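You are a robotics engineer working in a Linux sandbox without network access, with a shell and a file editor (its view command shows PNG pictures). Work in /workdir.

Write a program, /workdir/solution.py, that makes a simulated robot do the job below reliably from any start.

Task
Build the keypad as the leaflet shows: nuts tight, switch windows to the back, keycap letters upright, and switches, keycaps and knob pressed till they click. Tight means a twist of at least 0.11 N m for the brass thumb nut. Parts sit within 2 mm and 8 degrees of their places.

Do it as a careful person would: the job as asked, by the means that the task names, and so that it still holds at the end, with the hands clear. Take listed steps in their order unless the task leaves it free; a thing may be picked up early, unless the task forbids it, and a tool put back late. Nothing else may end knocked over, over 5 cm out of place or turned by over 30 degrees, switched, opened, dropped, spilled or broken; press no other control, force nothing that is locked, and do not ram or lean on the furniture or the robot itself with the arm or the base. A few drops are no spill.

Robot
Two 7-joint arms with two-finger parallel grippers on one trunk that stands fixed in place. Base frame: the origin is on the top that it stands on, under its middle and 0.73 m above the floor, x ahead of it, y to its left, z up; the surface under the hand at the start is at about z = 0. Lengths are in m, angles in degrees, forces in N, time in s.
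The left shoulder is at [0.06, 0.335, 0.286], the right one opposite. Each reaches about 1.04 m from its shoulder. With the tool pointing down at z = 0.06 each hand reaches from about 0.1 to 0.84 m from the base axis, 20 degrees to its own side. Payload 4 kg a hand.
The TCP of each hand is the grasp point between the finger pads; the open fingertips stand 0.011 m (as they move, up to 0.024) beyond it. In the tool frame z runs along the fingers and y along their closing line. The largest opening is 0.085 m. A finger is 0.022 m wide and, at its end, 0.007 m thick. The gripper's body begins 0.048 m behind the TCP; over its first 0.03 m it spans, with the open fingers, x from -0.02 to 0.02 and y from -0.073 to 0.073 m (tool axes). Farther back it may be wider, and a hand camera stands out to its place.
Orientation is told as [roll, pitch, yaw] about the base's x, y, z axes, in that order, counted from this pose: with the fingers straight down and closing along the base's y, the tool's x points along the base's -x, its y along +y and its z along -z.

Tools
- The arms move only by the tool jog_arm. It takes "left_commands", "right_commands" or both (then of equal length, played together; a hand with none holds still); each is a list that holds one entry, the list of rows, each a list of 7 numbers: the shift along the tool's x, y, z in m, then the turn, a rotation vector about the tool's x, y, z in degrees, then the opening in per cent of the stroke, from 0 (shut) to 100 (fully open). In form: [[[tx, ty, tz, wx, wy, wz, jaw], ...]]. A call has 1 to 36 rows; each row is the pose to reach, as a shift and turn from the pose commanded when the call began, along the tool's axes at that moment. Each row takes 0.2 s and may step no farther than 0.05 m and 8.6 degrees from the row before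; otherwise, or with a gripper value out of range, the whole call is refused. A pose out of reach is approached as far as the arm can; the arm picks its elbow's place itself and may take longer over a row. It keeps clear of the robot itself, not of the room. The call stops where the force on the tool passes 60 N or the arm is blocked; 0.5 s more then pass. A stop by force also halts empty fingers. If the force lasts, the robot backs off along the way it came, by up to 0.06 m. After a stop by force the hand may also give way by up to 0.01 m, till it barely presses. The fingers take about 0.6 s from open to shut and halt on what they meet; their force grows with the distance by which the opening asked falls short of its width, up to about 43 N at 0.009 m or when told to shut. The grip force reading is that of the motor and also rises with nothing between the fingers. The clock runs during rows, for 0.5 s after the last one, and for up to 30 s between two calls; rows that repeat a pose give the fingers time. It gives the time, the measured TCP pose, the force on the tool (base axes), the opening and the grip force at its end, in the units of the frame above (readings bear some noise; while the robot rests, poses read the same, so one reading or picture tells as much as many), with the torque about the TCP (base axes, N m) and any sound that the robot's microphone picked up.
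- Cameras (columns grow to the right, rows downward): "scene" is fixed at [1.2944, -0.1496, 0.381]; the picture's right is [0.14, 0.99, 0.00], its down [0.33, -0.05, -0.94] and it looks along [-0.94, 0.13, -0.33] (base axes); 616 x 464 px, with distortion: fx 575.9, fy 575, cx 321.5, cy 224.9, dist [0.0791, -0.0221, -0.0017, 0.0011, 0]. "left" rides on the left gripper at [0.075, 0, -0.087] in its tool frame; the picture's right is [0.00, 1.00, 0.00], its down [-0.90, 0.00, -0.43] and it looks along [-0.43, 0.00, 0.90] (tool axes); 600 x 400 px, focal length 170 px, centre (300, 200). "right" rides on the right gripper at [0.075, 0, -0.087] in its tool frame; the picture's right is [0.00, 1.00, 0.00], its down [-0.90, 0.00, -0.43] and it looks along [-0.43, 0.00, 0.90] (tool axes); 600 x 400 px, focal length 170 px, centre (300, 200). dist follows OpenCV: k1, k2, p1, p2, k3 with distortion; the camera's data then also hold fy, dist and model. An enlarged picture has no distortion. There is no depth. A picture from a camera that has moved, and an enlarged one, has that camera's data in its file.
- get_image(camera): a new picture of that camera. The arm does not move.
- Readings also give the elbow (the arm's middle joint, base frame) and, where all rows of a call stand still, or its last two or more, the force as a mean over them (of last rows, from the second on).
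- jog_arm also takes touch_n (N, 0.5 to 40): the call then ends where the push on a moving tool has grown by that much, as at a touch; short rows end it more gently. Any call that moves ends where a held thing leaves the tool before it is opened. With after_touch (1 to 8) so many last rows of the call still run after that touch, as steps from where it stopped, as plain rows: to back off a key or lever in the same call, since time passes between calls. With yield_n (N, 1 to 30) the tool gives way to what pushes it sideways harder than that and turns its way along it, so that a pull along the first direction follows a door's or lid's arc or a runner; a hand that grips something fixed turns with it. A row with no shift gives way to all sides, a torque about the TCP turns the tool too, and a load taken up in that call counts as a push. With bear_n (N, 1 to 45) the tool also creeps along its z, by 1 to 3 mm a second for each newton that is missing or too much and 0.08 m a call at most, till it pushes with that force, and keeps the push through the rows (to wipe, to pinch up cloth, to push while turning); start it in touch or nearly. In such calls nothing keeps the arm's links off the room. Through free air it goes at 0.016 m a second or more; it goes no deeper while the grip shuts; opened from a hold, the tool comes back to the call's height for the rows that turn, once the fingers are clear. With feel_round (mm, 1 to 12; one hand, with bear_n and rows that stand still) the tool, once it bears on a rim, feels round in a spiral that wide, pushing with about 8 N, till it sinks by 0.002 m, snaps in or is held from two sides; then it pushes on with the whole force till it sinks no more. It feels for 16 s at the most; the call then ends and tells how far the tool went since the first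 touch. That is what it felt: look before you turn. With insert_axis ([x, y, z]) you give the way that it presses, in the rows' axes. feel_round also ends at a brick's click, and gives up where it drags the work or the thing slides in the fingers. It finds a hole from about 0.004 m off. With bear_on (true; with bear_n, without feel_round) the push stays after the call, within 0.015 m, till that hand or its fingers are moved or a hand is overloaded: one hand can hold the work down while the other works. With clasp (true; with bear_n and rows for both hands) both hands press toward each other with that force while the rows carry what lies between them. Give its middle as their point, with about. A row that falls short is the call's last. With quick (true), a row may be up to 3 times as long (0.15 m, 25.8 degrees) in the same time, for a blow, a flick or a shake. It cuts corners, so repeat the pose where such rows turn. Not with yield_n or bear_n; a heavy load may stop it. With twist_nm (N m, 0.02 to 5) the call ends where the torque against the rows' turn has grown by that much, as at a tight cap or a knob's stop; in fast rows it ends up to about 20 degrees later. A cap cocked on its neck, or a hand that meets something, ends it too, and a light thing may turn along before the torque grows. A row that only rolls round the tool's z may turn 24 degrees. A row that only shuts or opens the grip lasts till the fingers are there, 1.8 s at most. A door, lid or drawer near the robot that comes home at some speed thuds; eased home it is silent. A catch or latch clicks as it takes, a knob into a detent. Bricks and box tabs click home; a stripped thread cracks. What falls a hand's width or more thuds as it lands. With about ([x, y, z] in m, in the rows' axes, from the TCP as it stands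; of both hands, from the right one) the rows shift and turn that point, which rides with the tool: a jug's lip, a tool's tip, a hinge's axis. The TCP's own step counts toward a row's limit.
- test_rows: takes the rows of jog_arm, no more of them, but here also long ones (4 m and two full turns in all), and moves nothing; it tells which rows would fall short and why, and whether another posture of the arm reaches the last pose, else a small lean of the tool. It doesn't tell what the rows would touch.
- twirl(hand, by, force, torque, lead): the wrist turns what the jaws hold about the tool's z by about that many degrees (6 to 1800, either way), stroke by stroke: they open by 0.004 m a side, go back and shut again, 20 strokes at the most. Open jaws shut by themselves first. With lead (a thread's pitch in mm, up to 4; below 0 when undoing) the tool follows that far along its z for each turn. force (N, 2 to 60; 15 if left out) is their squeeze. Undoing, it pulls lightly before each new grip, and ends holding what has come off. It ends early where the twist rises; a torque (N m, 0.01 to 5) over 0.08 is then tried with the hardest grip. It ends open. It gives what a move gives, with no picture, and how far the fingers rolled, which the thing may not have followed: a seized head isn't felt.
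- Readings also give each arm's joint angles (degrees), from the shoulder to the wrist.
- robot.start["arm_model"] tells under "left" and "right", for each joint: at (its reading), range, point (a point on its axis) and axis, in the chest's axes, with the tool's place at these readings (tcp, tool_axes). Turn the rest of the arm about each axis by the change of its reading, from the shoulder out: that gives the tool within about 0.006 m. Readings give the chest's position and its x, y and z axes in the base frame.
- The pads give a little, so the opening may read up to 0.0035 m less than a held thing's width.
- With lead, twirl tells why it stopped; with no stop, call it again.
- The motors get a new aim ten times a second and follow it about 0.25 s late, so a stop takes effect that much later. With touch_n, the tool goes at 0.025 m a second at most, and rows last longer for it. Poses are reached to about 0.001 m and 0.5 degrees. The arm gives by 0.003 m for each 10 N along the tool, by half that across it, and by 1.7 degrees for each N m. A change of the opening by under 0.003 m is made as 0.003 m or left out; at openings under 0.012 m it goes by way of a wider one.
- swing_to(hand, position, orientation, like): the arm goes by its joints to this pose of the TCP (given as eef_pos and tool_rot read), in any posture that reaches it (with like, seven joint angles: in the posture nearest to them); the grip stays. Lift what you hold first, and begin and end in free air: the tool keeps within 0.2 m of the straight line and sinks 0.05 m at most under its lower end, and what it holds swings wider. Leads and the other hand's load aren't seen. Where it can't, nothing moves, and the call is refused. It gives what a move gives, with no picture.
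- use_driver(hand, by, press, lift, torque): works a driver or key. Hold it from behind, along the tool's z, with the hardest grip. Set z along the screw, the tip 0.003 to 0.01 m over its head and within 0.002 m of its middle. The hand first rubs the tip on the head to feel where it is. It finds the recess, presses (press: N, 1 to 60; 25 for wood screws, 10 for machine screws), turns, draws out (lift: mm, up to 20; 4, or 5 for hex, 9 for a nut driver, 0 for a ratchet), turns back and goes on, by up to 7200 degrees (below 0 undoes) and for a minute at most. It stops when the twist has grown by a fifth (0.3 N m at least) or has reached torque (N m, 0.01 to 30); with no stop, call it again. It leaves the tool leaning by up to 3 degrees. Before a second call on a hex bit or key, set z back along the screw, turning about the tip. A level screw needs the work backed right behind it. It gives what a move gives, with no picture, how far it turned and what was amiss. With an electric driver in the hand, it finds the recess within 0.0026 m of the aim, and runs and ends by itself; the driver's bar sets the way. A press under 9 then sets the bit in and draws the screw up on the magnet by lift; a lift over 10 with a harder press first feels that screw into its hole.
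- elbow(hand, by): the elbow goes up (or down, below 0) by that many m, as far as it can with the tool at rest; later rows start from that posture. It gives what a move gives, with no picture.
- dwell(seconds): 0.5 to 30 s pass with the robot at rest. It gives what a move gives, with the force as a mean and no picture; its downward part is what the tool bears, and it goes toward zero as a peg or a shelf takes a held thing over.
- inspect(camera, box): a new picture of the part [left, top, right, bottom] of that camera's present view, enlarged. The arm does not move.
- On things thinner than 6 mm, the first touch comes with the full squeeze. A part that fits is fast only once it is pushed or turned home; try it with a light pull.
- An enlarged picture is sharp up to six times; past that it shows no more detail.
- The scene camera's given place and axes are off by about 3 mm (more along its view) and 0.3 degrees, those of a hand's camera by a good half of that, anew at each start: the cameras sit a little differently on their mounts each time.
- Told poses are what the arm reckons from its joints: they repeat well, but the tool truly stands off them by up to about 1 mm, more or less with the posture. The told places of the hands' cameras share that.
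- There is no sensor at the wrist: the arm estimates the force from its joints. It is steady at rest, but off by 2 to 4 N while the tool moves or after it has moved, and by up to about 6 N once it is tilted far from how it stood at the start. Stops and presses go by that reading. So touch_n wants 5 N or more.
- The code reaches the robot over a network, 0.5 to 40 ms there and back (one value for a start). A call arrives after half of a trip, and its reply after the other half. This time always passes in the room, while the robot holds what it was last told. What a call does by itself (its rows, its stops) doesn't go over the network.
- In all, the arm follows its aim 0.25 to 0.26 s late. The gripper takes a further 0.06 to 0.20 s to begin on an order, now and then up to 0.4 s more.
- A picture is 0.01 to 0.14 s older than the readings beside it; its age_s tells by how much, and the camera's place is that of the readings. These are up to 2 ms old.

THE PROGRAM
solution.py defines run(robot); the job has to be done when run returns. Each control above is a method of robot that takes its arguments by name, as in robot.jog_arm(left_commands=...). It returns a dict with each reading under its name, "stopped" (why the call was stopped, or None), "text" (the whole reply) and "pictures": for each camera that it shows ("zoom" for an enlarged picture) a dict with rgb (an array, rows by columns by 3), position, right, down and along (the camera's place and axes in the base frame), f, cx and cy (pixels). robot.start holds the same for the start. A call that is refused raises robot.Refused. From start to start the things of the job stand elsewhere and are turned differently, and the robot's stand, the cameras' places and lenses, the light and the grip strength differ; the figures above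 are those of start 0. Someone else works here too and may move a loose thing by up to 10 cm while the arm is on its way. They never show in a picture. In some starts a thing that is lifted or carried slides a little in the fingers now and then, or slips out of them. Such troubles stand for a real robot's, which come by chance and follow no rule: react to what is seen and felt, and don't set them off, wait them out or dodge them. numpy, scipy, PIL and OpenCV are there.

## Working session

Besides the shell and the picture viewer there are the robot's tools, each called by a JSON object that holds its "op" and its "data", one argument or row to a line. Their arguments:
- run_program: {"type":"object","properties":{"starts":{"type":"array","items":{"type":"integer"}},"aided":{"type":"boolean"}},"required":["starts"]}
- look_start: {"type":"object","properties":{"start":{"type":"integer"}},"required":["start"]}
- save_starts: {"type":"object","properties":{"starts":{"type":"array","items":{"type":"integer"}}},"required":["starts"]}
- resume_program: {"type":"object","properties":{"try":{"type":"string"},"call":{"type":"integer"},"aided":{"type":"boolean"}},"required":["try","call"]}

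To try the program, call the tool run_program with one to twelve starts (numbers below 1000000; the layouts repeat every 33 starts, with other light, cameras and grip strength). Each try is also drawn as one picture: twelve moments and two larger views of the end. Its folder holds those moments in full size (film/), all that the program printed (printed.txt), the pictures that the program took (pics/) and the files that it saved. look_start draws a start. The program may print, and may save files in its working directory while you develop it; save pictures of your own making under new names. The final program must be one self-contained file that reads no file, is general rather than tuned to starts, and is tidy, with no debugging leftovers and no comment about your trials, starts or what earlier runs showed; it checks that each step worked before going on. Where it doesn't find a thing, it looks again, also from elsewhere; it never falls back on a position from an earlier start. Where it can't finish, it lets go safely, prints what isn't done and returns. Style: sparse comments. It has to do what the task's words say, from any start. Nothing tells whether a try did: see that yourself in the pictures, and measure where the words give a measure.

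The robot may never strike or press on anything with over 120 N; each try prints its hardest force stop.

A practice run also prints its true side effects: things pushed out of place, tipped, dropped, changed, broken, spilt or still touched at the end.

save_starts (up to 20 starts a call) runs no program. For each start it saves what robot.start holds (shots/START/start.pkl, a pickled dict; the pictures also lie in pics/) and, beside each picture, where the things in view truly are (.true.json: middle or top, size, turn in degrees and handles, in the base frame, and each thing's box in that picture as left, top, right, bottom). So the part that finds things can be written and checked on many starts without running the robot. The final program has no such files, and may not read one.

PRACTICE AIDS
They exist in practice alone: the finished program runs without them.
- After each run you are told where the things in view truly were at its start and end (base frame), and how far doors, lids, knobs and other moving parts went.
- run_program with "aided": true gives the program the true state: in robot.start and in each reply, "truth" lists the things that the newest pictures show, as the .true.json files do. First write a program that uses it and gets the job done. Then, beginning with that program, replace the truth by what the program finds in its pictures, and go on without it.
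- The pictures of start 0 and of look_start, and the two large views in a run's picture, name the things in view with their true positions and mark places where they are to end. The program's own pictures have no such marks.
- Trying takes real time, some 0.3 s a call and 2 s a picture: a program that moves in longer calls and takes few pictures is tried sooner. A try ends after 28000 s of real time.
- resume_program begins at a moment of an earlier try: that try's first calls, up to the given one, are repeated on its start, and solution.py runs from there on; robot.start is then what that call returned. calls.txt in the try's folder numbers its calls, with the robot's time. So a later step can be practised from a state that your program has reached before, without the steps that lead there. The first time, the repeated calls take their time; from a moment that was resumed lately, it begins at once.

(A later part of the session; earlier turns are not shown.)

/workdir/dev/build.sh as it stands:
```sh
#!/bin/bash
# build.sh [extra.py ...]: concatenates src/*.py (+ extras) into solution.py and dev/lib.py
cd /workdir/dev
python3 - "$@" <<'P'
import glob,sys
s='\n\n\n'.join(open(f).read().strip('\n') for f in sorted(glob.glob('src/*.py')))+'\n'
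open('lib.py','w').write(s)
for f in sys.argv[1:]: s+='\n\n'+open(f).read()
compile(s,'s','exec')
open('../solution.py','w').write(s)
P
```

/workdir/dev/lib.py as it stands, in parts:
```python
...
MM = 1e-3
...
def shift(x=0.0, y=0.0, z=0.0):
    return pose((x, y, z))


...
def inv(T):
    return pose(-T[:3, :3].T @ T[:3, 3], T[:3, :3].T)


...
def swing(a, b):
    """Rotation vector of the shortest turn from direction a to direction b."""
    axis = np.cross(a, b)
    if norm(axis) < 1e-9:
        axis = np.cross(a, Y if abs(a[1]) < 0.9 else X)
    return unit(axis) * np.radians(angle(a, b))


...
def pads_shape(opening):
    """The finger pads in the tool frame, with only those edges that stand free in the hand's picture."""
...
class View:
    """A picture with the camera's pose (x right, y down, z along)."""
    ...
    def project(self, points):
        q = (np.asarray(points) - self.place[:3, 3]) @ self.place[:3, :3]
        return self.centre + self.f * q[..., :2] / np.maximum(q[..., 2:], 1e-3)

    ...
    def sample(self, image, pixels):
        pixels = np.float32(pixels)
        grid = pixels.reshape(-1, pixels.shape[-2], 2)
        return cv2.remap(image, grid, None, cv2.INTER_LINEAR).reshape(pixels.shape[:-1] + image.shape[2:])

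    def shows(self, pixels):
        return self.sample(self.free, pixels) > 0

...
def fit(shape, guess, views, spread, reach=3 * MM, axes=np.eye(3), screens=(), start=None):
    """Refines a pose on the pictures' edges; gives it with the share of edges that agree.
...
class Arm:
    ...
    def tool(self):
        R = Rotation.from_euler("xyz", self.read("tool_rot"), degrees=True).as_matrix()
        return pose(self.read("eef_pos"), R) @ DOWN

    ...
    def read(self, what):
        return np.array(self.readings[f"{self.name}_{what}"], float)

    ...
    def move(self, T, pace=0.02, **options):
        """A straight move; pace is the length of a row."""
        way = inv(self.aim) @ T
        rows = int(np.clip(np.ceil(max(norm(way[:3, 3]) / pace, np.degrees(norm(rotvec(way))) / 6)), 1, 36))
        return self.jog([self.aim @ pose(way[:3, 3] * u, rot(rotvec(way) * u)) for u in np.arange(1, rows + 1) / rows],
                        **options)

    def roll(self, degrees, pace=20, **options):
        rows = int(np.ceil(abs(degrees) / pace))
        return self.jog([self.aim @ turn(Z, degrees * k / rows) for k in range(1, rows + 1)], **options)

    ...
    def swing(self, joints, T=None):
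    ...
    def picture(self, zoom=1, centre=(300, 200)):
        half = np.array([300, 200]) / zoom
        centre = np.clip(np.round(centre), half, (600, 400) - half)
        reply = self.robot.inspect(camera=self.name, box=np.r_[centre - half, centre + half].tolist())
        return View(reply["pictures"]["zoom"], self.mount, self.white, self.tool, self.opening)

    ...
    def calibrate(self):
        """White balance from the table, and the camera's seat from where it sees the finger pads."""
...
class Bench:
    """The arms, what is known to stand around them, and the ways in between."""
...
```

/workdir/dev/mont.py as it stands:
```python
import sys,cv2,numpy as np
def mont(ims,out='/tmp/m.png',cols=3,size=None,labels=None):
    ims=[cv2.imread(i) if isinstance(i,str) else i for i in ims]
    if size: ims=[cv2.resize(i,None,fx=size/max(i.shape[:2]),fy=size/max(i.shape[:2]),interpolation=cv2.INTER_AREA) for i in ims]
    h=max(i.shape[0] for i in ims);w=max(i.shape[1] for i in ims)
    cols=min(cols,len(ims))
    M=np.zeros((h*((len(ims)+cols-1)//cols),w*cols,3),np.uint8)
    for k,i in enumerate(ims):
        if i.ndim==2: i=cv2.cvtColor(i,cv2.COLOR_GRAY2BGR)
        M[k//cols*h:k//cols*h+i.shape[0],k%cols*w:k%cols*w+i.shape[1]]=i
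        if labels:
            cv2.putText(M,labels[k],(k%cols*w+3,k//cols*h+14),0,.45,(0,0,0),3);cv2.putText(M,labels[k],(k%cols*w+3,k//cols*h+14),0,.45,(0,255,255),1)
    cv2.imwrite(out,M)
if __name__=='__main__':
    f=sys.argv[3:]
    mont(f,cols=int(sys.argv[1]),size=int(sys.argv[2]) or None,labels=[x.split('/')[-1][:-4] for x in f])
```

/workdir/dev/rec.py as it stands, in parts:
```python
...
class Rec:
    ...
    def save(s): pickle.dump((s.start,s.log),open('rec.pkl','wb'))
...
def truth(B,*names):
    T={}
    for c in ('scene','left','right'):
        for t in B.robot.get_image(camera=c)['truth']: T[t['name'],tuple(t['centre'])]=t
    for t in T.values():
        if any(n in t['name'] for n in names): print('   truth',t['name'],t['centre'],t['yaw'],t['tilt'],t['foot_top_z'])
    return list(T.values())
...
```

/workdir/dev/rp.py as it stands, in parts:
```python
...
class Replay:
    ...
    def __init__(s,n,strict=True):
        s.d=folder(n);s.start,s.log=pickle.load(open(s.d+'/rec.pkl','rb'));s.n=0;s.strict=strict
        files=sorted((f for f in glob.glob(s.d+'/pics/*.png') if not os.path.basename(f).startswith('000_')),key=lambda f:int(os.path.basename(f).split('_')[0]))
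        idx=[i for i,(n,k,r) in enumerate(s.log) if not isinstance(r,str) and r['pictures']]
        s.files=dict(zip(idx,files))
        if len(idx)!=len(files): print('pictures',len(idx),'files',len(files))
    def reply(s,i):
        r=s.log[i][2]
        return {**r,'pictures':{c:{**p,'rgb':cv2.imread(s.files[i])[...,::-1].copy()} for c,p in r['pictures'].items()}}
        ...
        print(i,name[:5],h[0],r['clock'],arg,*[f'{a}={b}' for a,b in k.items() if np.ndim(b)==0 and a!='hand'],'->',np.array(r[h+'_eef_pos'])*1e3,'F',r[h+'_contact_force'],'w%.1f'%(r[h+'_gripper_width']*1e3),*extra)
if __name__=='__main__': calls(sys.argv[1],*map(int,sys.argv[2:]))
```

```bash
cd /workdir/dev; cat > /tmp/x.py <<'E'
def run(robot):
    B=Bench(Rec(robot))
    try:
        order=sorted(B.arms,key=lambda a:a.side*a.tool[1,3])
        for a in order: a.move(shift(z=.36-a.tool[2,3])@a.tool,.03)
        for q in ([34,0,0,95,0,85,146],[22.5,18,0,75,0,87,67.5]):
            for a in order: a.swing(np.array(q,float))
            for a in order:
                for k in (0,1):
                    if k: a.roll(-a.side*90)
                    for u in (150,450): a.picture(2,(u,112))
                if q[1]: a.calibrate()
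        truth(B)
    except Exception: traceback.print_exc()
    B.robot.save()
E
bash build.sh rec.py /tmp/x.py
```

```text
(no output)
```

{"op": "run_program", "data": {
  "starts": [0,3,4,7,8,15,17,23,25,27,28,29],
  "aided": true
}}

```text
start 0: the program ran to its end; ended at 25 s after 35 calls; force stops 0; side effects: none; picture: runs/022_start0/film.png
truly, at the start (base frame, m): keypad base middle [0.442, -0.014, 0.016], turned -15.0 degrees; keypad circuit board middle [0.089, -0.128, 0.018], turned 26.0 degrees; switch plate middle [0.204, 0.035, 0.019], turned 11.0 degrees; brass thumb nut middle [0.184, -0.185, 0.006], turned -55.0 degrees; brass thumb nut middle [0.353, -0.112, 0.006], turned -85.0 degrees; yellow key switch middle [0.489, 0.158, 0.009], turned 149.0 degrees; red key switch middle [0.661, -0.059, 0.009], turned 17.0 degrees; green key switch middle [0.541, 0.06, 0.009], turned -88.0 degrees; blue key switch middle [0.801, -0.065, 0.008], turned -170.0 degrees; purple key switch middle [0.403, 0.07, 0.009], turned 30.0 degrees; yellow keycap middle [0.69, 0.19, 0.005], turned -149.0 degrees; red keycap middle [0.78, -0.132, 0.005], turned -103.0 degrees; green keycap middle [0.605, 0.105, 0.005], turned 150.0 degrees; blue keycap middle [0.595, -0.187, 0.005], turned -89.0 degrees; purple keycap middle [0.513, -0.174, 0.005], turned -171.0 degrees; volume knob middle [0.414, -0.116, 0.008], turned -126.0 degrees
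truly, at the end (base frame, m): keypad base middle [0.442, -0.014, 0.016], turned -15.0 degrees; keypad circuit board middle [0.089, -0.128, 0.018], turned 26.0 degrees; switch plate middle [0.204, 0.035, 0.019], turned 11.0 degrees; brass thumb nut middle [0.184, -0.185, 0.006], turned -55.0 degrees; brass thumb nut middle [0.353, -0.112, 0.006], turned -85.0 degrees; yellow key switch middle [0.489, 0.158, 0.009], turned 149.0 degrees; red key switch middle [0.661, -0.059, 0.009], turned 17.0 degrees; green key switch middle [0.541, 0.06, 0.009], turned -88.0 degrees; blue key switch middle [0.801, -0.065, 0.008], turned -170.0 degrees; purple key switch middle [0.403, 0.07, 0.009], turned 30.0 degrees; yellow keycap middle [0.69, 0.19, 0.005], turned -149.0 degrees; red keycap middle [0.78, -0.132, 0.005], turned -103.0 degrees; green keycap middle [0.605, 0.105, 0.005], turned 150.0 degrees; blue keycap middle [0.595, -0.187, 0.005], turned -89.0 degrees; purple keycap middle [0.513, -0.174, 0.005], turned -171.0 degrees; volume knob middle [0.414, -0.116, 0.008], turned -126.0 degrees

start 3: the program ran to its end; ended at 35 s after 35 calls; force stops 0; side effects: none; picture: runs/022_start3/film.png
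truly, at the start (base frame, m): keypad base middle [0.098, 0.133, 0.016], turned -105.0 degrees; keypad circuit board middle [0.252, 0.178, 0.022], turned -69.0 degrees; switch plate middle [0.361, 0.245, 0.019], turned -73.0 degrees; brass thumb nut middle [0.311, 0.411, 0.006], turned -110.0 degrees; brass thumb nut middle [0.343, 0.113, 0.006], turned -43.0 degrees; yellow key switch middle [0.418, -0.384, 0.009], turned 125.0 degrees; red key switch middle [0.397, -0.275, 0.009], turned -41.0 degrees; green key switch middle [0.371, -0.042, 0.009], turned 2.0 degrees; blue key switch middle [0.246, -0.401, 0.009], turned 92.0 degrees; purple key switch middle [0.461, 0.063, 0.009], turned -169.0 degrees; yellow keycap middle [0.161, -0.077, 0.005], turned -175.0 degrees; red keycap middle [0.365, -0.08, 0.005], turned 161.0 degrees; green keycap middle [0.182, -0.188, 0.005], turned -50.0 degrees; blue keycap middle [0.383, 0.088, 0.005], turned -53.0 degrees; purple keycap middle [0.316, -0.057, 0.005], turned -71.0 degrees; volume knob middle [0.108, 0.268, 0.008], turned 82.0 degrees
truly, at the end (base frame, m): keypad base middle [0.098, 0.133, 0.016], turned -105.0 degrees; keypad circuit board middle [0.252, 0.178, 0.022], turned -69.0 degrees; switch plate middle [0.361, 0.245, 0.019], turned -73.0 degrees; brass thumb nut middle [0.311, 0.411, 0.006], turned -110.0 degrees; brass thumb nut middle [0.343, 0.113, 0.006], turned -43.0 degrees; yellow key switch middle [0.418, -0.384, 0.009], turned 125.0 degrees; red key switch middle [0.397, -0.275, 0.009], turned -41.0 degrees; green key switch middle [0.371, -0.042, 0.009], turned 2.0 degrees; blue key switch middle [0.246, -0.401, 0.009], turned 92.0 degrees; purple key switch middle [0.461, 0.063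, 0.009], turned -169.0 degrees; yellow keycap middle [0.161, -0.077, 0.005], turned -175.0 degrees; red keycap middle [0.365, -0.08, 0.005], turned 161.0 degrees; green keycap middle [0.182, -0.188, 0.005], turned -50.0 degrees; blue keycap middle [0.383, 0.088, 0.005], turned -53.0 degrees; purple keycap middle [0.316, -0.057, 0.005], turned -71.0 degrees; volume knob middle [0.108, 0.268, 0.008], turned 82.0 degrees

start 4: the program ran to its end; ended at 36 s after 35 calls; force stops 0; side effects: none; picture: runs/022_start4/film.png
truly, at the start (base frame, m): keypad base middle [0.213, -0.01, 0.016], turned -115.0 degrees; keypad circuit board middle [0.354, -0.053, 0.01], turned -83.0 degrees; switch plate middle [0.292, 0.264, 0.019], turned -107.0 degrees; brass thumb nut middle [0.093, 0.104, 0.006], turned -137.0 degrees; brass thumb nut middle [0.082, 0.02, 0.006], turned 109.0 degrees; yellow key switch middle [0.113, 0.028, 0.007], turned -86.0 degrees; red key switch middle [0.208, -0.388, 0.007], turned 4.0 degrees; green key switch middle [0.422, -0.022, 0.009], turned 170.0 degrees; blue key switch middle [0.301, 0.083, 0.009], turned 179.0 degrees; purple key switch middle [0.319, -0.273, 0.009], turned -168.0 degrees; yellow keycap middle [0.133, -0.272, 0.005], turned 163.0 degrees; red keycap middle [0.153, -0.231, 0.005], turned 131.0 degrees; green keycap middle [0.298, -0.402, 0.005], turned -62.0 degrees; blue keycap middle [0.286, -0.289, 0.019], turned 75.0 degrees; purple keycap middle [0.118, -0.175, 0.005], turned -110.0 degrees; volume knob middle [0.436, 0.243, 0.008], turned 39.0 degrees
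truly, at the end (base frame, m): keypad base middle [0.213, -0.01, 0.016], turned -115.0 degrees; keypad circuit board middle [0.354, -0.053, 0.01], turned -83.0 degrees; switch plate middle [0.292, 0.264, 0.019], turned -107.0 degrees; brass thumb nut middle [0.093, 0.104, 0.006], turned -137.0 degrees; brass thumb nut middle [0.082, 0.02, 0.006], turned 109.0 degrees; yellow key switch middle [0.113, 0.028, 0.007], turned -86.0 degrees; red key switch middle [0.208, -0.388, 0.007], turned 4.0 degrees; green key switch middle [0.422, -0.022, 0.009], turned 170.0 degrees; blue key switch middle [0.301, 0.083, 0.009], turned 179.0 degrees; purple key switch middle [0.319, -0.273, 0.009], turned -168.0 degrees; yellow keycap middle [0.133, -0.272, 0.005], turned 163.0 degrees; red keycap middle [0.153, -0.231, 0.005], turned 131.0 degrees; green keycap middle [0.298, -0.402, 0.005], turned -62.0 degrees; blue keycap middle [0.286, -0.289, 0.019], turned 75.0 degrees; purple keycap middle [0.118, -0.175, 0.005], turned -110.0 degrees; volume knob middle [0.436, 0.243, 0.008], turned 39.0 degrees

start 7: the program ran to its end; ended at 23 s after 35 calls; force stops 0; side effects: none; picture: runs/022_start7/film.png
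truly, at the start (base frame, m): keypad base middle [0.492, -0.061, 0.016], turned 4.0 degrees; keypad circuit board middle [0.234, -0.148, 0.01], turned -21.0 degrees; switch plate middle [0.211, 0.033, 0.019], turned 26.0 degrees; brass thumb nut middle [0.333, -0.052, 0.006], turned 109.0 degrees; brass thumb nut middle [0.465, 0.002, 0.006], turned -146.0 degrees; yellow key switch middle [0.817, 0.132, 0.009], turned 92.0 degrees; red key switch middle [0.653, 0.14, 0.009], turned 153.0 degrees; green key switch middle [0.876, -0.071, 0.009], turned -168.0 degrees; blue key switch middle [0.403, 0.132, 0.009], turned -83.0 degrees; purple key switch middle [0.524, 0.049, 0.009], turned 115.0 degrees; yellow keycap middle [0.459, 0.088, 0.005], turned 97.0 degrees; red keycap middle [0.658, -0.174, 0.005], turned -162.0 degrees; green keycap middle [0.569, 0.033, 0.005], turned 79.0 degrees; blue keycap middle [0.639, 0.072, 0.019], turned -49.0 degrees; purple keycap middle [0.687, 0.058, 0.019], turned 49.0 degrees; volume knob middle [0.488, -0.238, 0.008], turned 158.0 degrees
truly, at the end (base frame, m): keypad base middle [0.492, -0.061, 0.016], turned 4.0 degrees; keypad circuit board middle [0.234, -0.148, 0.01], turned -21.0 degrees; switch plate middle [0.211, 0.033, 0.019], turned 26.0 degrees; brass thumb nut middle [0.333, -0.052, 0.006], turned 109.0 degrees; brass thumb nut middle [0.465, 0.002, 0.006], turned -146.0 degrees; yellow key switch middle [0.817, 0.132, 0.009], turned 92.0 degrees; red key switch middle [0.653, 0.14, 0.009], turned 153.0 degrees; blue key switch middle [0.403, 0.132, 0.009], turned -83.0 degrees; purple key switch middle [0.524, 0.049, 0.009], turned 115.0 degrees; yellow keycap middle [0.459, 0.088, 0.005], turned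 97.0 degrees; red keycap middle [0.658, -0.174, 0.005], turned -162.0 degrees; green keycap middle [0.569, 0.033, 0.005], turned 79.0 degrees; blue keycap middle [0.639, 0.072, 0.019], turned -49.0 degrees; purple keycap middle [0.687, 0.058, 0.019], turned 49.0 degrees; volume knob middle [0.488, -0.238, 0.008], turned 158.0 degrees; keypad leaflet middle [0.438, 0.295, 0.133], turned -5.0 degrees

start 8: the program ran to its end; ended at 24 s after 35 calls; force stops 0; side effects: none; picture: runs/022_start8/film.png
truly, at the start (base frame, m): keypad base middle [0.682, 0.178, 0.016], turned -36.0 degrees; keypad circuit board middle [0.694, 0.025, 0.01], turned 173.0 degrees; switch plate middle [0.9, -0.002, 0.019], turned -167.0 degrees; brass thumb nut middle [0.753, -0.038, 0.006], turned 166.0 degrees; brass thumb nut middle [0.532, -0.037, 0.006], turned 21.0 degrees; yellow key switch middle [0.175, -0.038, 0.009], turned -155.0 degrees; red key switch middle [0.516, 0.081, 0.009], turned -40.0 degrees; green key switch middle [0.355, -0.099, 0.009], turned -108.0 degrees; blue key switch middle [0.525, 0.117, 0.009], turned -72.0 degrees; purple key switch middle [0.495, 0.17, 0.009], turned 1.0 degrees; yellow keycap middle [0.563, 0.017, 0.005], turned 21.0 degrees; red keycap middle [0.286, -0.119, 0.005], turned 16.0 degrees; green keycap middle [0.66, -0.087, 0.005], turned -173.0 degrees; blue keycap middle [0.196, 0.066, 0.005], turned 154.0 degrees; purple keycap middle [0.435, 0.087, 0.005], turned 62.0 degrees; volume knob middle [0.611, -0.096, 0.008], turned -22.0 degrees
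truly, at the end (base frame, m): keypad base middle [0.682, 0.178, 0.016], turned -36.0 degrees; keypad circuit board middle [0.694, 0.025, 0.01], turned 173.0 degrees; switch plate middle [0.9, -0.002, 0.019], turned -167.0 degrees; brass thumb nut middle [0.753, -0.038, 0.006], turned 166.0 degrees; brass thumb nut middle [0.532, -0.037, 0.006], turned 21.0 degrees; red key switch middle [0.516, 0.081, 0.009], turned -40.0 degrees; green key switch middle [0.355, -0.099, 0.009], turned -108.0 degrees; blue key switch middle [0.525, 0.117, 0.009], turned -72.0 degrees; purple key switch middle [0.495, 0.17, 0.009], turned 1.0 degrees; yellow keycap middle [0.563, 0.017, 0.005], turned 21.0 degrees; red keycap middle [0.286, -0.119, 0.005], turned 16.0 degrees; green keycap middle [0.66, -0.087, 0.005], turned -173.0 degrees; blue keycap middle [0.196, 0.066, 0.005], turned 154.0 degrees; purple keycap middle [0.435, 0.087, 0.005], turned 62.0 degrees; volume knob middle [0.611, -0.096, 0.008], turned -22.0 degrees; keypad leaflet middle [0.469, -0.302, 0.133], turned -178.0 degrees

start 15: the program ran to its end; ended at 36 s after 35 calls; force stops 0; side effects: none; picture: runs/022_start15/film.png
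truly, at the start (base frame, m): keypad base middle [0.289, -0.106, 0.016], turned 0.0 degrees; keypad circuit board middle [0.125, 0.167, 0.01], turned 131.0 degrees; switch plate middle [0.337, 0.091, 0.019], turned -89.0 degrees; brass thumb nut middle [0.16, 0.195, 0.006], turned 66.0 degrees; brass thumb nut middle [0.089, -0.123, 0.006], turned 95.0 degrees; yellow key switch middle [0.353, -0.445, 0.009], turned -147.0 degrees; red key switch middle [0.254, -0.218, 0.009], turned 171.0 degrees; green key switch middle [0.328, -0.36, 0.009], turned 82.0 degrees; blue key switch middle [0.403, 0.014, 0.009], turned -126.0 degrees; purple key switch middle [0.324, -0.301, 0.009], turned -169.0 degrees; yellow keycap middle [0.076, -0.25, 0.005], turned 24.0 degrees; red keycap middle [0.345, -0.186, 0.005], turned 71.0 degrees; green keycap middle [0.135, -0.091, 0.005], turned -111.0 degrees; blue keycap middle [0.189, -0.359, 0.019], turned 49.0 degrees; volume knob middle [0.357, 0.231, 0.008], turned 3.0 degrees; keypad leaflet middle [0.547, -0.222, 0.133], turned -94.0 degrees
truly, at the end (base frame, m): keypad base middle [0.289, -0.106, 0.016], turned 0.0 degrees; keypad circuit board middle [0.125, 0.167, 0.01], turned 131.0 degrees; switch plate middle [0.337, 0.091, 0.019], turned -89.0 degrees; brass thumb nut middle [0.16, 0.195, 0.006], turned 66.0 degrees; brass thumb nut middle [0.089, -0.123, 0.006], turned 95.0 degrees; yellow key switch middle [0.353, -0.445, 0.009], turned -147.0 degrees; red key switch middle [0.254, -0.218, 0.009], turned 171.0 degrees; green key switch middle [0.328, -0.36, 0.009], turned 82.0 degrees; blue key switch middle [0.403, 0.014, 0.009], turned -126.0 degrees; purple key switch middle [0.324, -0.301, 0.009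], turned -169.0 degrees; yellow keycap middle [0.076, -0.25, 0.005], turned 24.0 degrees; red keycap middle [0.345, -0.186, 0.005], turned 71.0 degrees; green keycap middle [0.135, -0.091, 0.005], turned -111.0 degrees; blue keycap middle [0.189, -0.359, 0.019], turned 49.0 degrees; purple keycap middle [0.089, -0.459, 0.005], turned -23.0 degrees; volume knob middle [0.357, 0.231, 0.008], turned 3.0 degrees

start 17: the program ran to its end; ended at 34 s after 35 calls; force stops 0; side effects: none; picture: runs/022_start17/film.png
truly, at the start (base frame, m): keypad base middle [0.319, 0.108, 0.016], turned -25.0 degrees; keypad circuit board middle [0.186, 0.427, 0.01], turned 80.0 degrees; switch plate middle [0.413, 0.282, 0.019], turned -97.0 degrees; brass thumb nut middle [0.252, 0.199, 0.006], turned -156.0 degrees; brass thumb nut middle [0.455, 0.412, 0.006], turned -177.0 degrees; yellow key switch middle [0.282, -0.376, 0.009], turned 100.0 degrees; red key switch middle [0.317, -0.025, 0.009], turned 61.0 degrees; green key switch middle [0.248, -0.082, 0.007], turned 89.0 degrees; blue key switch middle [0.369, -0.24, 0.009], turned -24.0 degrees; purple key switch middle [0.388, -0.187, 0.009], turned 101.0 degrees; yellow keycap middle [0.457, -0.031, 0.005], turned -169.0 degrees; red keycap middle [0.451, 0.136, 0.005], turned 11.0 degrees; green keycap middle [0.198, 0.196, 0.005], turned -152.0 degrees; blue keycap middle [0.438, -0.216, 0.005], turned -111.0 degrees; purple keycap middle [0.343, -0.142, 0.019], turned -100.0 degrees; volume knob middle [0.003, 0.226, 0.008], turned -74.0 degrees
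truly, at the end (base frame, m): keypad base middle [0.319, 0.108, 0.016], turned -25.0 degrees; keypad circuit board middle [0.186, 0.427, 0.01], turned 80.0 degrees; switch plate middle [0.413, 0.282, 0.019], turned -97.0 degrees; brass thumb nut middle [0.252, 0.199, 0.006], turned -156.0 degrees; brass thumb nut middle [0.455, 0.412, 0.006], turned -177.0 degrees; yellow key switch middle [0.282, -0.376, 0.009], turned 100.0 degrees; red key switch middle [0.317, -0.025, 0.009], turned 61.0 degrees; green key switch middle [0.248, -0.082, 0.007], turned 89.0 degrees; blue key switch middle [0.369, -0.24, 0.009], turned -24.0 degrees; purple key switch middle [0.388, -0.187, 0.009], turned 101.0 degrees; yellow keycap middle [0.457, -0.031, 0.005], turned -169.0 degrees; red keycap middle [0.451, 0.136, 0.005], turned 11.0 degrees; green keycap middle [0.198, 0.196, 0.005], turned -152.0 degrees; blue keycap middle [0.438, -0.216, 0.005], turned -111.0 degrees; purple keycap middle [0.343, -0.142, 0.019], turned -100.0 degrees; volume knob middle [0.003, 0.226, 0.008], turned -74.0 degrees

start 23: the program ran to its end; ended at 24 s after 35 calls; force stops 0; side effects: none; picture: runs/022_start23/film.png
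truly, at the start (base frame, m): keypad base middle [0.775, -0.195, 0.016], turned 158.0 degrees; keypad circuit board middle [0.219, -0.076, 0.01], turned 151.0 degrees; switch plate middle [0.27, 0.1, 0.019], turned -3.0 degrees; brass thumb nut middle [0.503, -0.025, 0.006], turned -44.0 degrees; brass thumb nut middle [0.375, -0.06, 0.006], turned -160.0 degrees; yellow key switch middle [0.487, 0.161, 0.009], turned 5.0 degrees; red key switch middle [0.666, 0.081, 0.009], turned -56.0 degrees; green key switch middle [0.516, 0.094, 0.009], turned -122.0 degrees; blue key switch middle [0.366, -0.131, 0.009], turned -166.0 degrees; purple key switch middle [0.495, -0.065, 0.009], turned -161.0 degrees; yellow keycap middle [0.523, -0.23, 0.005], turned 1.0 degrees; red keycap middle [0.457, -0.037, 0.005], turned 41.0 degrees; green keycap middle [0.558, 0.07, 0.005], turned 69.0 degrees; blue keycap middle [0.569, 0.115, 0.005], turned 92.0 degrees; purple keycap middle [0.63, -0.02, 0.019], turned -51.0 degrees; volume knob middle [0.394, 0.047, 0.008], turned 166.0 degrees
truly, at the end (base frame, m): keypad base middle [0.775, -0.195, 0.016], turned 158.0 degrees; keypad circuit board middle [0.219, -0.076, 0.01], turned 151.0 degrees; switch plate middle [0.27, 0.1, 0.019], turned -3.0 degrees; brass thumb nut middle [0.503, -0.025, 0.006], turned -44.0 degrees; brass thumb nut middle [0.375, -0.06, 0.006], turned -160.0 degrees; yellow key switch middle [0.487, 0.161, 0.009], turned 5.0 degrees; red key switch middle [0.666, 0.081, 0.009], turned -56.0 degrees; green key switch middle [0.516, 0.094, 0.009], turned -122.0 degrees; blue key switch middle [0.366, -0.131, 0.009], turned -166.0 degrees; purple key switch middle [0.495, -0.065, 0.009], turned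 -161.0 degrees; yellow keycap middle [0.523, -0.23, 0.005], turned 1.0 degrees; red keycap middle [0.457, -0.037, 0.005], turned 41.0 degrees; green keycap middle [0.558, 0.07, 0.005], turned 69.0 degrees; blue keycap middle [0.569, 0.115, 0.005], turned 92.0 degrees; purple keycap middle [0.63, -0.02, 0.019], turned -51.0 degrees; volume knob middle [0.394, 0.047, 0.008], turned 166.0 degrees

start 25: the program ran to its end; ended at 34 s after 35 calls; force stops 0; side effects: none; picture: runs/022_start25/film.png
truly, at the start (base frame, m): keypad base middle [0.23, 0.271, 0.016], turned -151.0 degrees; keypad circuit board middle [0.113, 0.591, 0.01], turned 91.0 degrees; switch plate middle [0.286, 0.488, 0.019], turned -78.0 degrees; brass thumb nut middle [0.406, 0.481, 0.006], turned -86.0 degrees; brass thumb nut middle [0.433, 0.325, 0.006], turned 134.0 degrees; yellow key switch middle [0.2, 0.092, 0.009], turned -176.0 degrees; red key switch middle [0.387, 0.018, 0.009], turned 129.0 degrees; green key switch middle [0.358, 0.13, 0.009], turned -103.0 degrees; blue key switch middle [0.374, -0.047, 0.009], turned 60.0 degrees; purple key switch middle [0.184, 0.027, 0.009], turned -25.0 degrees; yellow keycap middle [0.457, 0.225, 0.005], turned -37.0 degrees; red keycap middle [0.431, 0.164, 0.005], turned -107.0 degrees; green keycap middle [0.115, 0.066, 0.005], turned 42.0 degrees; blue keycap middle [0.296, 0.131, 0.019], turned -60.0 degrees; purple keycap middle [0.451, 0.052, 0.005], turned 165.0 degrees; volume knob middle [0.049, 0.626, 0.008], turned -25.0 degrees
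truly, at the end (base frame, m): keypad base middle [0.23, 0.271, 0.016], turned -151.0 degrees; keypad circuit board middle [0.113, 0.591, 0.01], turned 91.0 degrees; switch plate middle [0.286, 0.488, 0.019], turned -78.0 degrees; brass thumb nut middle [0.406, 0.481, 0.006], turned -86.0 degrees; brass thumb nut middle [0.433, 0.325, 0.006], turned 134.0 degrees; yellow key switch middle [0.2, 0.092, 0.009], turned -176.0 degrees; red key switch middle [0.387, 0.018, 0.009], turned 129.0 degrees; green key switch middle [0.358, 0.13, 0.009], turned -103.0 degrees; blue key switch middle [0.374, -0.047, 0.009], turned 60.0 degrees; purple key switch middle [0.184, 0.027, 0.009], turned -25.0 degrees; yellow keycap middle [0.457, 0.225, 0.005], turned -37.0 degrees; red keycap middle [0.431, 0.164, 0.005], turned -107.0 degrees; green keycap middle [0.115, 0.066, 0.005], turned 42.0 degrees; blue keycap middle [0.296, 0.131, 0.019], turned -60.0 degrees; purple keycap middle [0.451, 0.052, 0.005], turned 165.0 degrees; volume knob middle [0.049, 0.626, 0.008], turned -25.0 degrees

start 27: the program ran to its end; ended at 25 s after 35 calls; force stops 0; side effects: none; picture: runs/022_start27/film.png
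truly, at the start (base frame, m): keypad base middle [0.363, -0.242, 0.016], turned -146.0 degrees; keypad circuit board middle [0.164, -0.046, 0.023], turned -22.0 degrees; switch plate middle [0.16, 0.082, 0.019], turned 0.0 degrees; brass thumb nut middle [0.295, -0.042, 0.006], turned 23.0 degrees; brass thumb nut middle [0.151, 0.145, 0.006], turned -2.0 degrees; yellow key switch middle [0.72, 0.098, 0.009], turned 159.0 degrees; red key switch middle [0.805, 0.039, 0.009], turned 111.0 degrees; green key switch middle [0.524, -0.066, 0.009], turned -152.0 degrees; blue key switch middle [0.578, -0.095, 0.009], turned -67.0 degrees; purple key switch middle [0.455, 0.08, 0.009], turned 53.0 degrees; yellow keycap middle [0.882, -0.048, 0.005], turned -168.0 degrees; red keycap middle [0.414, 0.09, 0.005], turned 137.0 degrees; green keycap middle [0.728, 0.148, 0.005], turned 88.0 degrees; blue keycap middle [0.457, -0.012, 0.005], turned 113.0 degrees; purple keycap middle [0.777, -0.033, 0.005], turned 80.0 degrees; volume knob middle [0.043, 0.138, 0.008], turned -111.0 degrees
truly, at the end (base frame, m): keypad base middle [0.363, -0.242, 0.016], turned -146.0 degrees; keypad circuit board middle [0.164, -0.046, 0.023], turned -22.0 degrees; switch plate middle [0.16, 0.082, 0.019], turned 0.0 degrees; brass thumb nut middle [0.295, -0.042, 0.006], turned 23.0 degrees; brass thumb nut middle [0.151, 0.145, 0.006], turned -2.0 degrees; yellow key switch middle [0.72, 0.098, 0.009], turned 159.0 degrees; red key switch middle [0.805, 0.039, 0.009], turned 111.0 degrees; green key switch middle [0.524, -0.066, 0.009], turned -152.0 degrees; blue key switch middle [0.578, -0.095, 0.009], turned -67.0 degrees; purple key switch middle [0.455, 0.08, 0.009],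 turned 53.0 degrees; yellow keycap middle [0.882, -0.048, 0.005], turned -168.0 degrees; red keycap middle [0.414, 0.09, 0.005], turned 137.0 degrees; green keycap middle [0.728, 0.148, 0.005], turned 88.0 degrees; blue keycap middle [0.457, -0.012, 0.005], turned 113.0 degrees; purple keycap middle [0.777, -0.033, 0.005], turned 80.0 degrees; volume knob middle [0.043, 0.138, 0.008], turned -111.0 degrees

start 28: the program ran to its end; ended at 36 s after 35 calls; force stops 0; side effects: none; picture: runs/022_start28/film.png
truly, at the start (base frame, m): keypad base middle [0.375, 0.135, 0.016], turned -108.0 degrees; keypad circuit board middle [0.276, 0.345, 0.019], turned 10.0 degrees; switch plate middle [0.472, 0.338, 0.019], turned -63.0 degrees; brass thumb nut middle [0.243, 0.156, 0.006], turned -92.0 degrees; brass thumb nut middle [0.242, 0.026, 0.006], turned -149.0 degrees; yellow key switch middle [0.47, 0.016, 0.009], turned -178.0 degrees; red key switch middle [0.202, -0.05, 0.008], turned 2.0 degrees; green key switch middle [0.386, -0.199, 0.009], turned 130.0 degrees; blue key switch middle [0.384, -0.098, 0.009], turned 70.0 degrees; purple key switch middle [0.206, -0.126, 0.009], turned 171.0 degrees; yellow keycap middle [0.1, 0.075, 0.005], turned -120.0 degrees; red keycap middle [0.192, -0.015, 0.005], turned -136.0 degrees; green keycap middle [0.112, -0.048, 0.005], turned 40.0 degrees; blue keycap middle [0.295, -0.248, 0.019], turned -93.0 degrees; purple keycap middle [0.241, -0.187, 0.011], turned 143.0 degrees; volume knob middle [0.195, 0.111, 0.008], turned -74.0 degrees
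truly, at the end (base frame, m): keypad base middle [0.375, 0.135, 0.016], turned -108.0 degrees; keypad circuit board middle [0.276, 0.345, 0.019], turned 10.0 degrees; switch plate middle [0.472, 0.338, 0.019], turned -63.0 degrees; brass thumb nut middle [0.243, 0.156, 0.006], turned -92.0 degrees; brass thumb nut middle [0.242, 0.026, 0.006], turned -149.0 degrees; yellow key switch middle [0.47, 0.016, 0.009], turned -178.0 degrees; red key switch middle [0.202, -0.05, 0.008], turned 2.0 degrees; green key switch middle [0.386, -0.199, 0.009], turned 130.0 degrees; blue key switch middle [0.384, -0.098, 0.009], turned 70.0 degrees; purple key switch middle [0.206, -0.126, 0.009], turned 171.0 degrees; yellow keycap middle [0.1, 0.075, 0.005], turned -120.0 degrees; red keycap middle [0.192, -0.015, 0.005], turned -136.0 degrees; green keycap middle [0.112, -0.048, 0.005], turned 40.0 degrees; blue keycap middle [0.295, -0.248, 0.019], turned -93.0 degrees; purple keycap middle [0.241, -0.187, 0.011], turned 143.0 degrees; volume knob middle [0.195, 0.111, 0.008], turned -74.0 degrees

start 29: the program ran to its end; ended at 23 s after 35 calls; force stops 0; side effects: none; picture: runs/022_start29/film.png
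truly, at the start (base frame, m): keypad base middle [0.596, 0.008, 0.016], turned -97.0 degrees; keypad circuit board middle [0.761, 0.248, 0.02], turned -89.0 degrees; switch plate middle [0.792, 0.031, 0.019], turned 167.0 degrees; brass thumb nut middle [0.792, -0.102, 0.006], turned 87.0 degrees; brass thumb nut middle [0.601, 0.169, 0.006], turned 33.0 degrees; yellow key switch middle [0.216, 0.062, 0.009], turned -164.0 degrees; red key switch middle [0.44, 0.122, 0.009], turned 150.0 degrees; green key switch middle [0.58, 0.181, 0.008], turned -175.0 degrees; blue key switch middle [0.501, 0.061, 0.008], turned 34.0 degrees; purple key switch middle [0.519, -0.059, 0.009], turned -96.0 degrees; yellow keycap middle [0.333, 0.24, 0.005], turned -164.0 degrees; red keycap middle [0.526, 0.064, 0.005], turned -48.0 degrees; green keycap middle [0.344, -0.115, 0.005], turned 142.0 degrees; blue keycap middle [0.239, -0.186, 0.005], turned -80.0 degrees; purple keycap middle [0.381, -0.03, 0.019], turned -41.0 degrees; keypad leaflet middle [0.495, -0.265, 0.133], turned 175.0 degrees
truly, at the end (base frame, m): keypad base middle [0.596, 0.008, 0.016], turned -97.0 degrees; keypad circuit board middle [0.761, 0.248, 0.02], turned -89.0 degrees; switch plate middle [0.792, 0.031, 0.019], turned 167.0 degrees; brass thumb nut middle [0.792, -0.102, 0.006], turned 87.0 degrees; brass thumb nut middle [0.601, 0.169, 0.006], turned 33.0 degrees; yellow key switch middle [0.216, 0.062, 0.009], turned -164.0 degrees; red key switch middle [0.44, 0.122, 0.009], turned 150.0 degrees; green key switch middle [0.58, 0.181, 0.008], turned -175.0 degrees; blue key switch middle [0.501, 0.061, 0.008], turned 34.0 degrees; purple key switch middle [0.519, -0.059, 0.009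], turned -96.0 degrees; yellow keycap middle [0.333, 0.24, 0.005], turned -164.0 degrees; red keycap middle [0.526, 0.064, 0.005], turned -48.0 degrees; green keycap middle [0.344, -0.115, 0.005], turned 142.0 degrees; blue keycap middle [0.239, -0.186, 0.005], turned -80.0 degrees; purple keycap middle [0.381, -0.03, 0.019], turned -41.0 degrees; keypad leaflet middle [0.495, -0.265, 0.133], turned 175.0 degrees
```

```bash
ls -l --time-style=full-iso /workdir/runs/022_start*/rec.pkl | cut -c40-
```

```text
1-03 09:50:18.872787333 +0000 /workdir/runs/022_start0/rec.pkl
1-03 09:50:31.361984366 +0000 /workdir/runs/022_start15/rec.pkl
1-03 09:50:40.525168354 +0000 /workdir/runs/022_start17/rec.pkl
1-03 09:50:39.041168292 +0000 /workdir/runs/022_start23/rec.pkl
1-03 09:50:40.941168372 +0000 /workdir/runs/022_start25/rec.pkl
1-03 09:50:27.303133483 +0000 /workdir/runs/022_start27/rec.pkl
1-03 09:50:42.198341627 +0000 /workdir/runs/022_start28/rec.pkl
1-03 09:50:28.073167829 +0000 /workdir/runs/022_start29/rec.pkl
1-03 09:50:21.683271763 +0000 /workdir/runs/022_start3/rec.pkl
1-03 09:50:23.893167653 +0000 /workdir/runs/022_start4/rec.pkl
1-03 09:50:25.577167724 +0000 /workdir/runs/022_start7/rec.pkl
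1-03 09:50:20.041167490 +0000 /workdir/runs/022_start8/rec.pkl
```

```bash
cd /workdir/dev && cat > sv.py <<'E'
from rp import *
from lib import *
from mont import mont
S=[0,3,4,7,8,15,17,23,25,27,28,29]
def load(k,run=22):
    R=Replay(f'{run}_{k}');B=Bench(R);T={};raw=[]
    for i,(n,kw,r) in enumerate(R.log):
        for t in r.get('truth',[]): T[t['name'],tuple(t['centre'])]=t
        if n=='inspect':
            a=B.arms[kw['camera']=='right'];a.readings.update(r);raw.append((a,R.reply(i)['pictures']['zoom'],a.tool,a.opening,kw['box']))
    V=[]
    for a in B.arms:
        mine=[x for x in raw if x[0] is a]
        _,p,tool,op,_=mine[-1];view=View(p,np.eye(4),np.ones(3))
        pads,ag=fit(pads_shape(.0851),tool,[view],(4,4,4,.2,.2,.2),5*MM);a.mount=inv(view.told)@tool@inv(pads)@view.place;a.ag=ag
        g=np.stack(np.meshgrid(np.linspace(.12,.42,60),np.linspace(-.14,.14,60),[0]),-1)[:,:,0];c=[]
        for _,p,tool,op,_ in mine[:2]:
            v=View(p,a.mount,np.ones(3),tool,op);px=v.project(g);c.append(v.sample(v.rgb,px)[v.shows(px)])
        a.white=np.median(np.vstack(c),0)/128
        V+=[View(p,a.mount,a.white,tool,op) for _,p,tool,op,_ in mine[:8]]
    return B,V,list(T.values())
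if __name__=='__main__':
    ims=[]
    for k in S[:6]:
        B,V,T=load(k);print(k,[(a.white*128,a.ag,a.mount[:3,3]/MM) for a in B.arms],len(T))
        g=np.stack(np.meshgrid(np.arange(1.05,-.1,-.002),np.arange(.75,-.75,-.002),[.008],indexing='ij'),-1)[:,:,0]
        O=[]
        for v in V:
            px=v.project(g);o=v.sample(v.rgb,px);o[~v.shows(px)]=np.nan;O.append(o)
        O=np.sort(O,0);n=(~np.isnan(O)).sum(0);M=np.take_along_axis(O,(np.maximum(n-1,0)//2)[None],0)[0]
        ims.append(np.uint8(np.clip(np.nan_to_num(M)*1.2,0,255))[...,::-1])
    mont(ims,cols=3,size=600,labels=[str(k) for k in S])
E
python3 sv.py
```

```text
0 [(array([161.63, 153.85, 143.84], dtype=float32), np.float64(0.07407407407407407), array([ 4.6 , -1.58, -1.01])), (array([154.56, 148.22, 137.12], dtype=float32), np.float64(0.015625), array([ 1.23, -0.85, -0.44]))] 16
3 [(array([106.21, 102.87,  93.26], dtype=float32), np.float64(0.0), array([0., 0., 0.])), (array([113.76, 105.71,  93.86], dtype=float32), np.float64(0.0), array([-0.05, -0.1 , -0.01]))] 16
4 [(array([111.02, 103.1 ,  93.84], dtype=float32), np.float64(0.0), array([0., 0., 0.])), (array([110.54, 105.11,  98.01], dtype=float32), np.float64(0.0), array([-0.,  0.,  0.]))] 16
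7 [(array([117.26, 108.75,  99.87], dtype=float32), np.float64(0.11851851851851852), array([-3.19,  1.5 , -1.85])), (array([115.28, 105.7 ,  98.64], dtype=float32), np.float64(0.08), array([-0.7 ,  0.11,  0.05]))] 17
8 [(array([130.82, 121.33, 107.28], dtype=float32), np.float64(0.08205128205128205), array([-1.73,  1.79, -1.75])), (array([145.14, 134.74, 117.54], dtype=float32), np.float64(0.06726457399103139), array([ 0.17, -4.57,  0.28]))] 17
15 [(array([151.47, 139.69, 128.82], dtype=float32), np.float64(0.2851851851851852), array([ 0.42, -3.08, -2.89])), (array([154.95, 142.75, 132.  ], dtype=float32), np.float64(0.0), array([0., 0., 0.]))] 18
```

View /tmp/m.png

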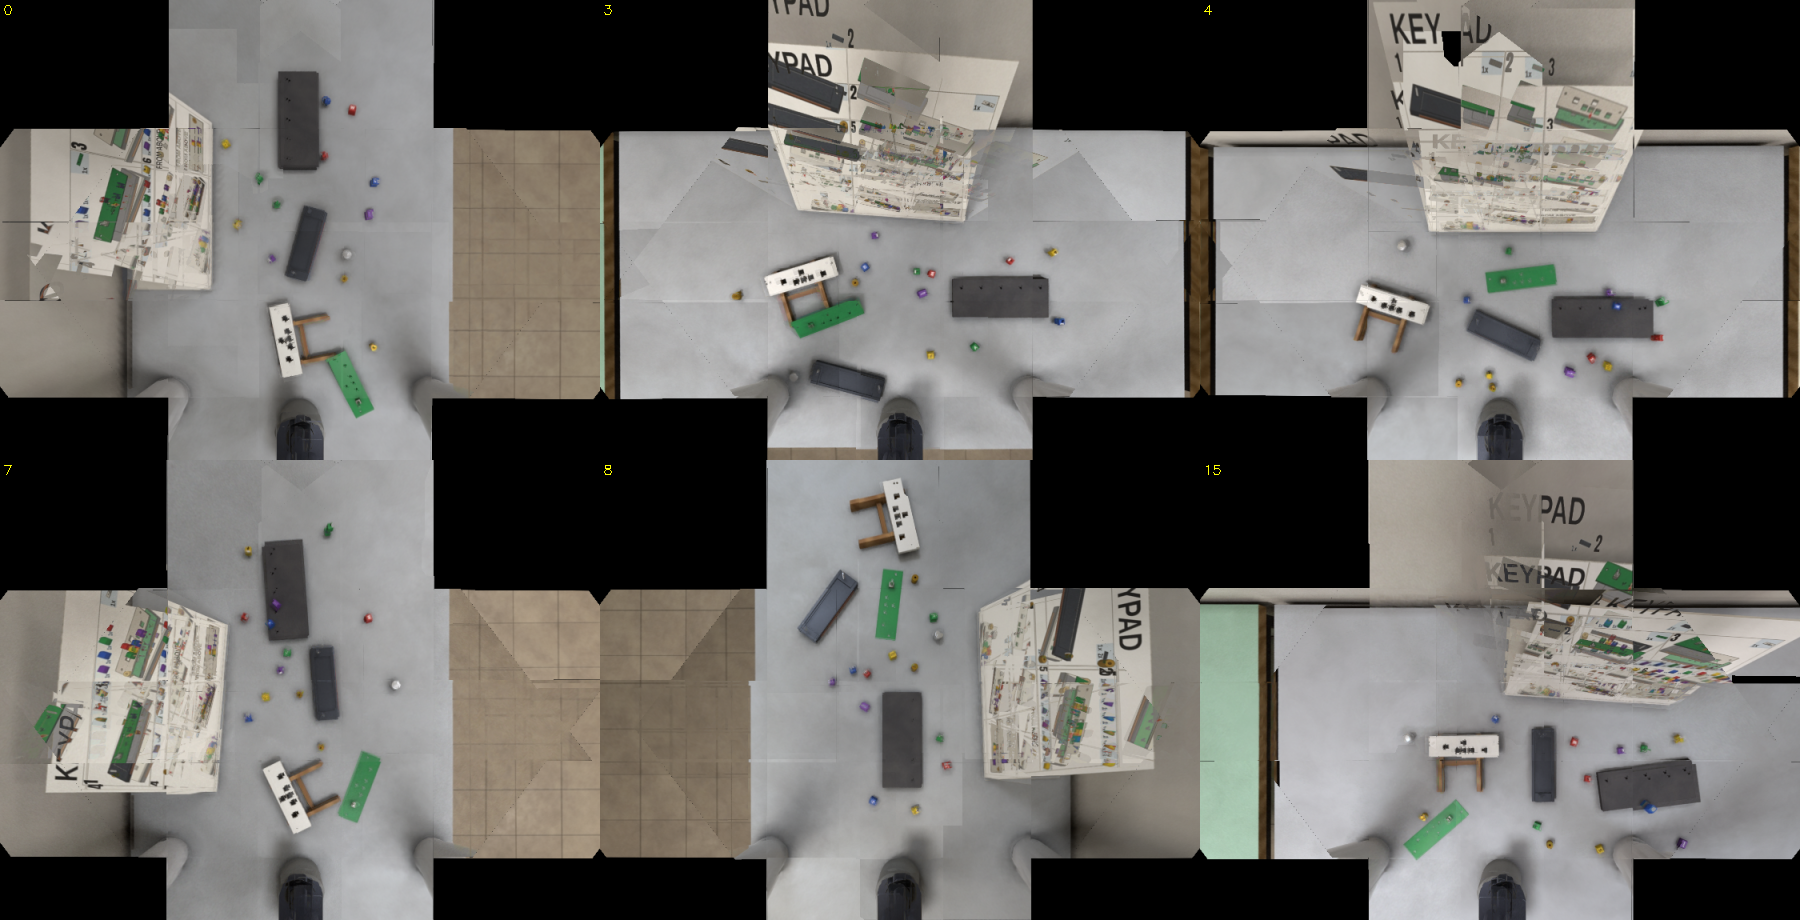

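```bash
cd /workdir/dev && python3 - <<'E'
s=open('sv.py').read()
s=s.replace("        if n=='inspect':\n            a=B.arms[kw['camera']=='right'];a.readings.update(r);","        B.arms[0].readings.update(r)\n        if n=='inspect':\n            a=B.arms[kw['camera']=='right'];")
open('sv.py','w').write(s)
E
cat > /tmp/t.py <<'E'
from sv import *
ims=[]
for k in S:
    B,V,T=load(k);print(k,[(round(a.ag,2),a.mount[:3,3]/MM) for a in B.arms])
    g=np.stack(np.meshgrid(np.arange(1.05,-.1,-.004),np.arange(.75,-.75,-.004),[.003],indexing='ij'),-1)[:,:,0]
    O=[]
    for v in V:
        px=v.project(g);o=v.sample(v.rgb,px);o[~v.shows(px)]=np.nan;O.append(o)
    O=np.sort(O,0);n=(~np.isnan(O)).sum(0);M=np.nan_to_num(np.take_along_axis(O,(np.maximum(n-1,0)//2)[None],0)[0])+1
    w=np.log(M[...,0]/M[...,2]);l=np.log(M.mean(2)/128)
    ims.append(np.uint8(np.clip(np.dstack([128+l*300,128+l*300,60+w*1200]),0,255)))
mont(ims,cols=4,labels=[str(k) for k in S])
E
PYTHONPATH=. python3 /tmp/t.py
```

```text
Traceback (most recent call last):
  File "/tmp/t.py", line 1, in <module>
    from sv import *
  File "/workdir/dev/sv.py", line 1, in <module>
    from rp import *
  File "/workdir/dev/rp.py", line 1, in <module>
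    import pickle,glob,cv2,numpy as np,os,sys
ModuleNotFoundError: No module named 'cv2'
```

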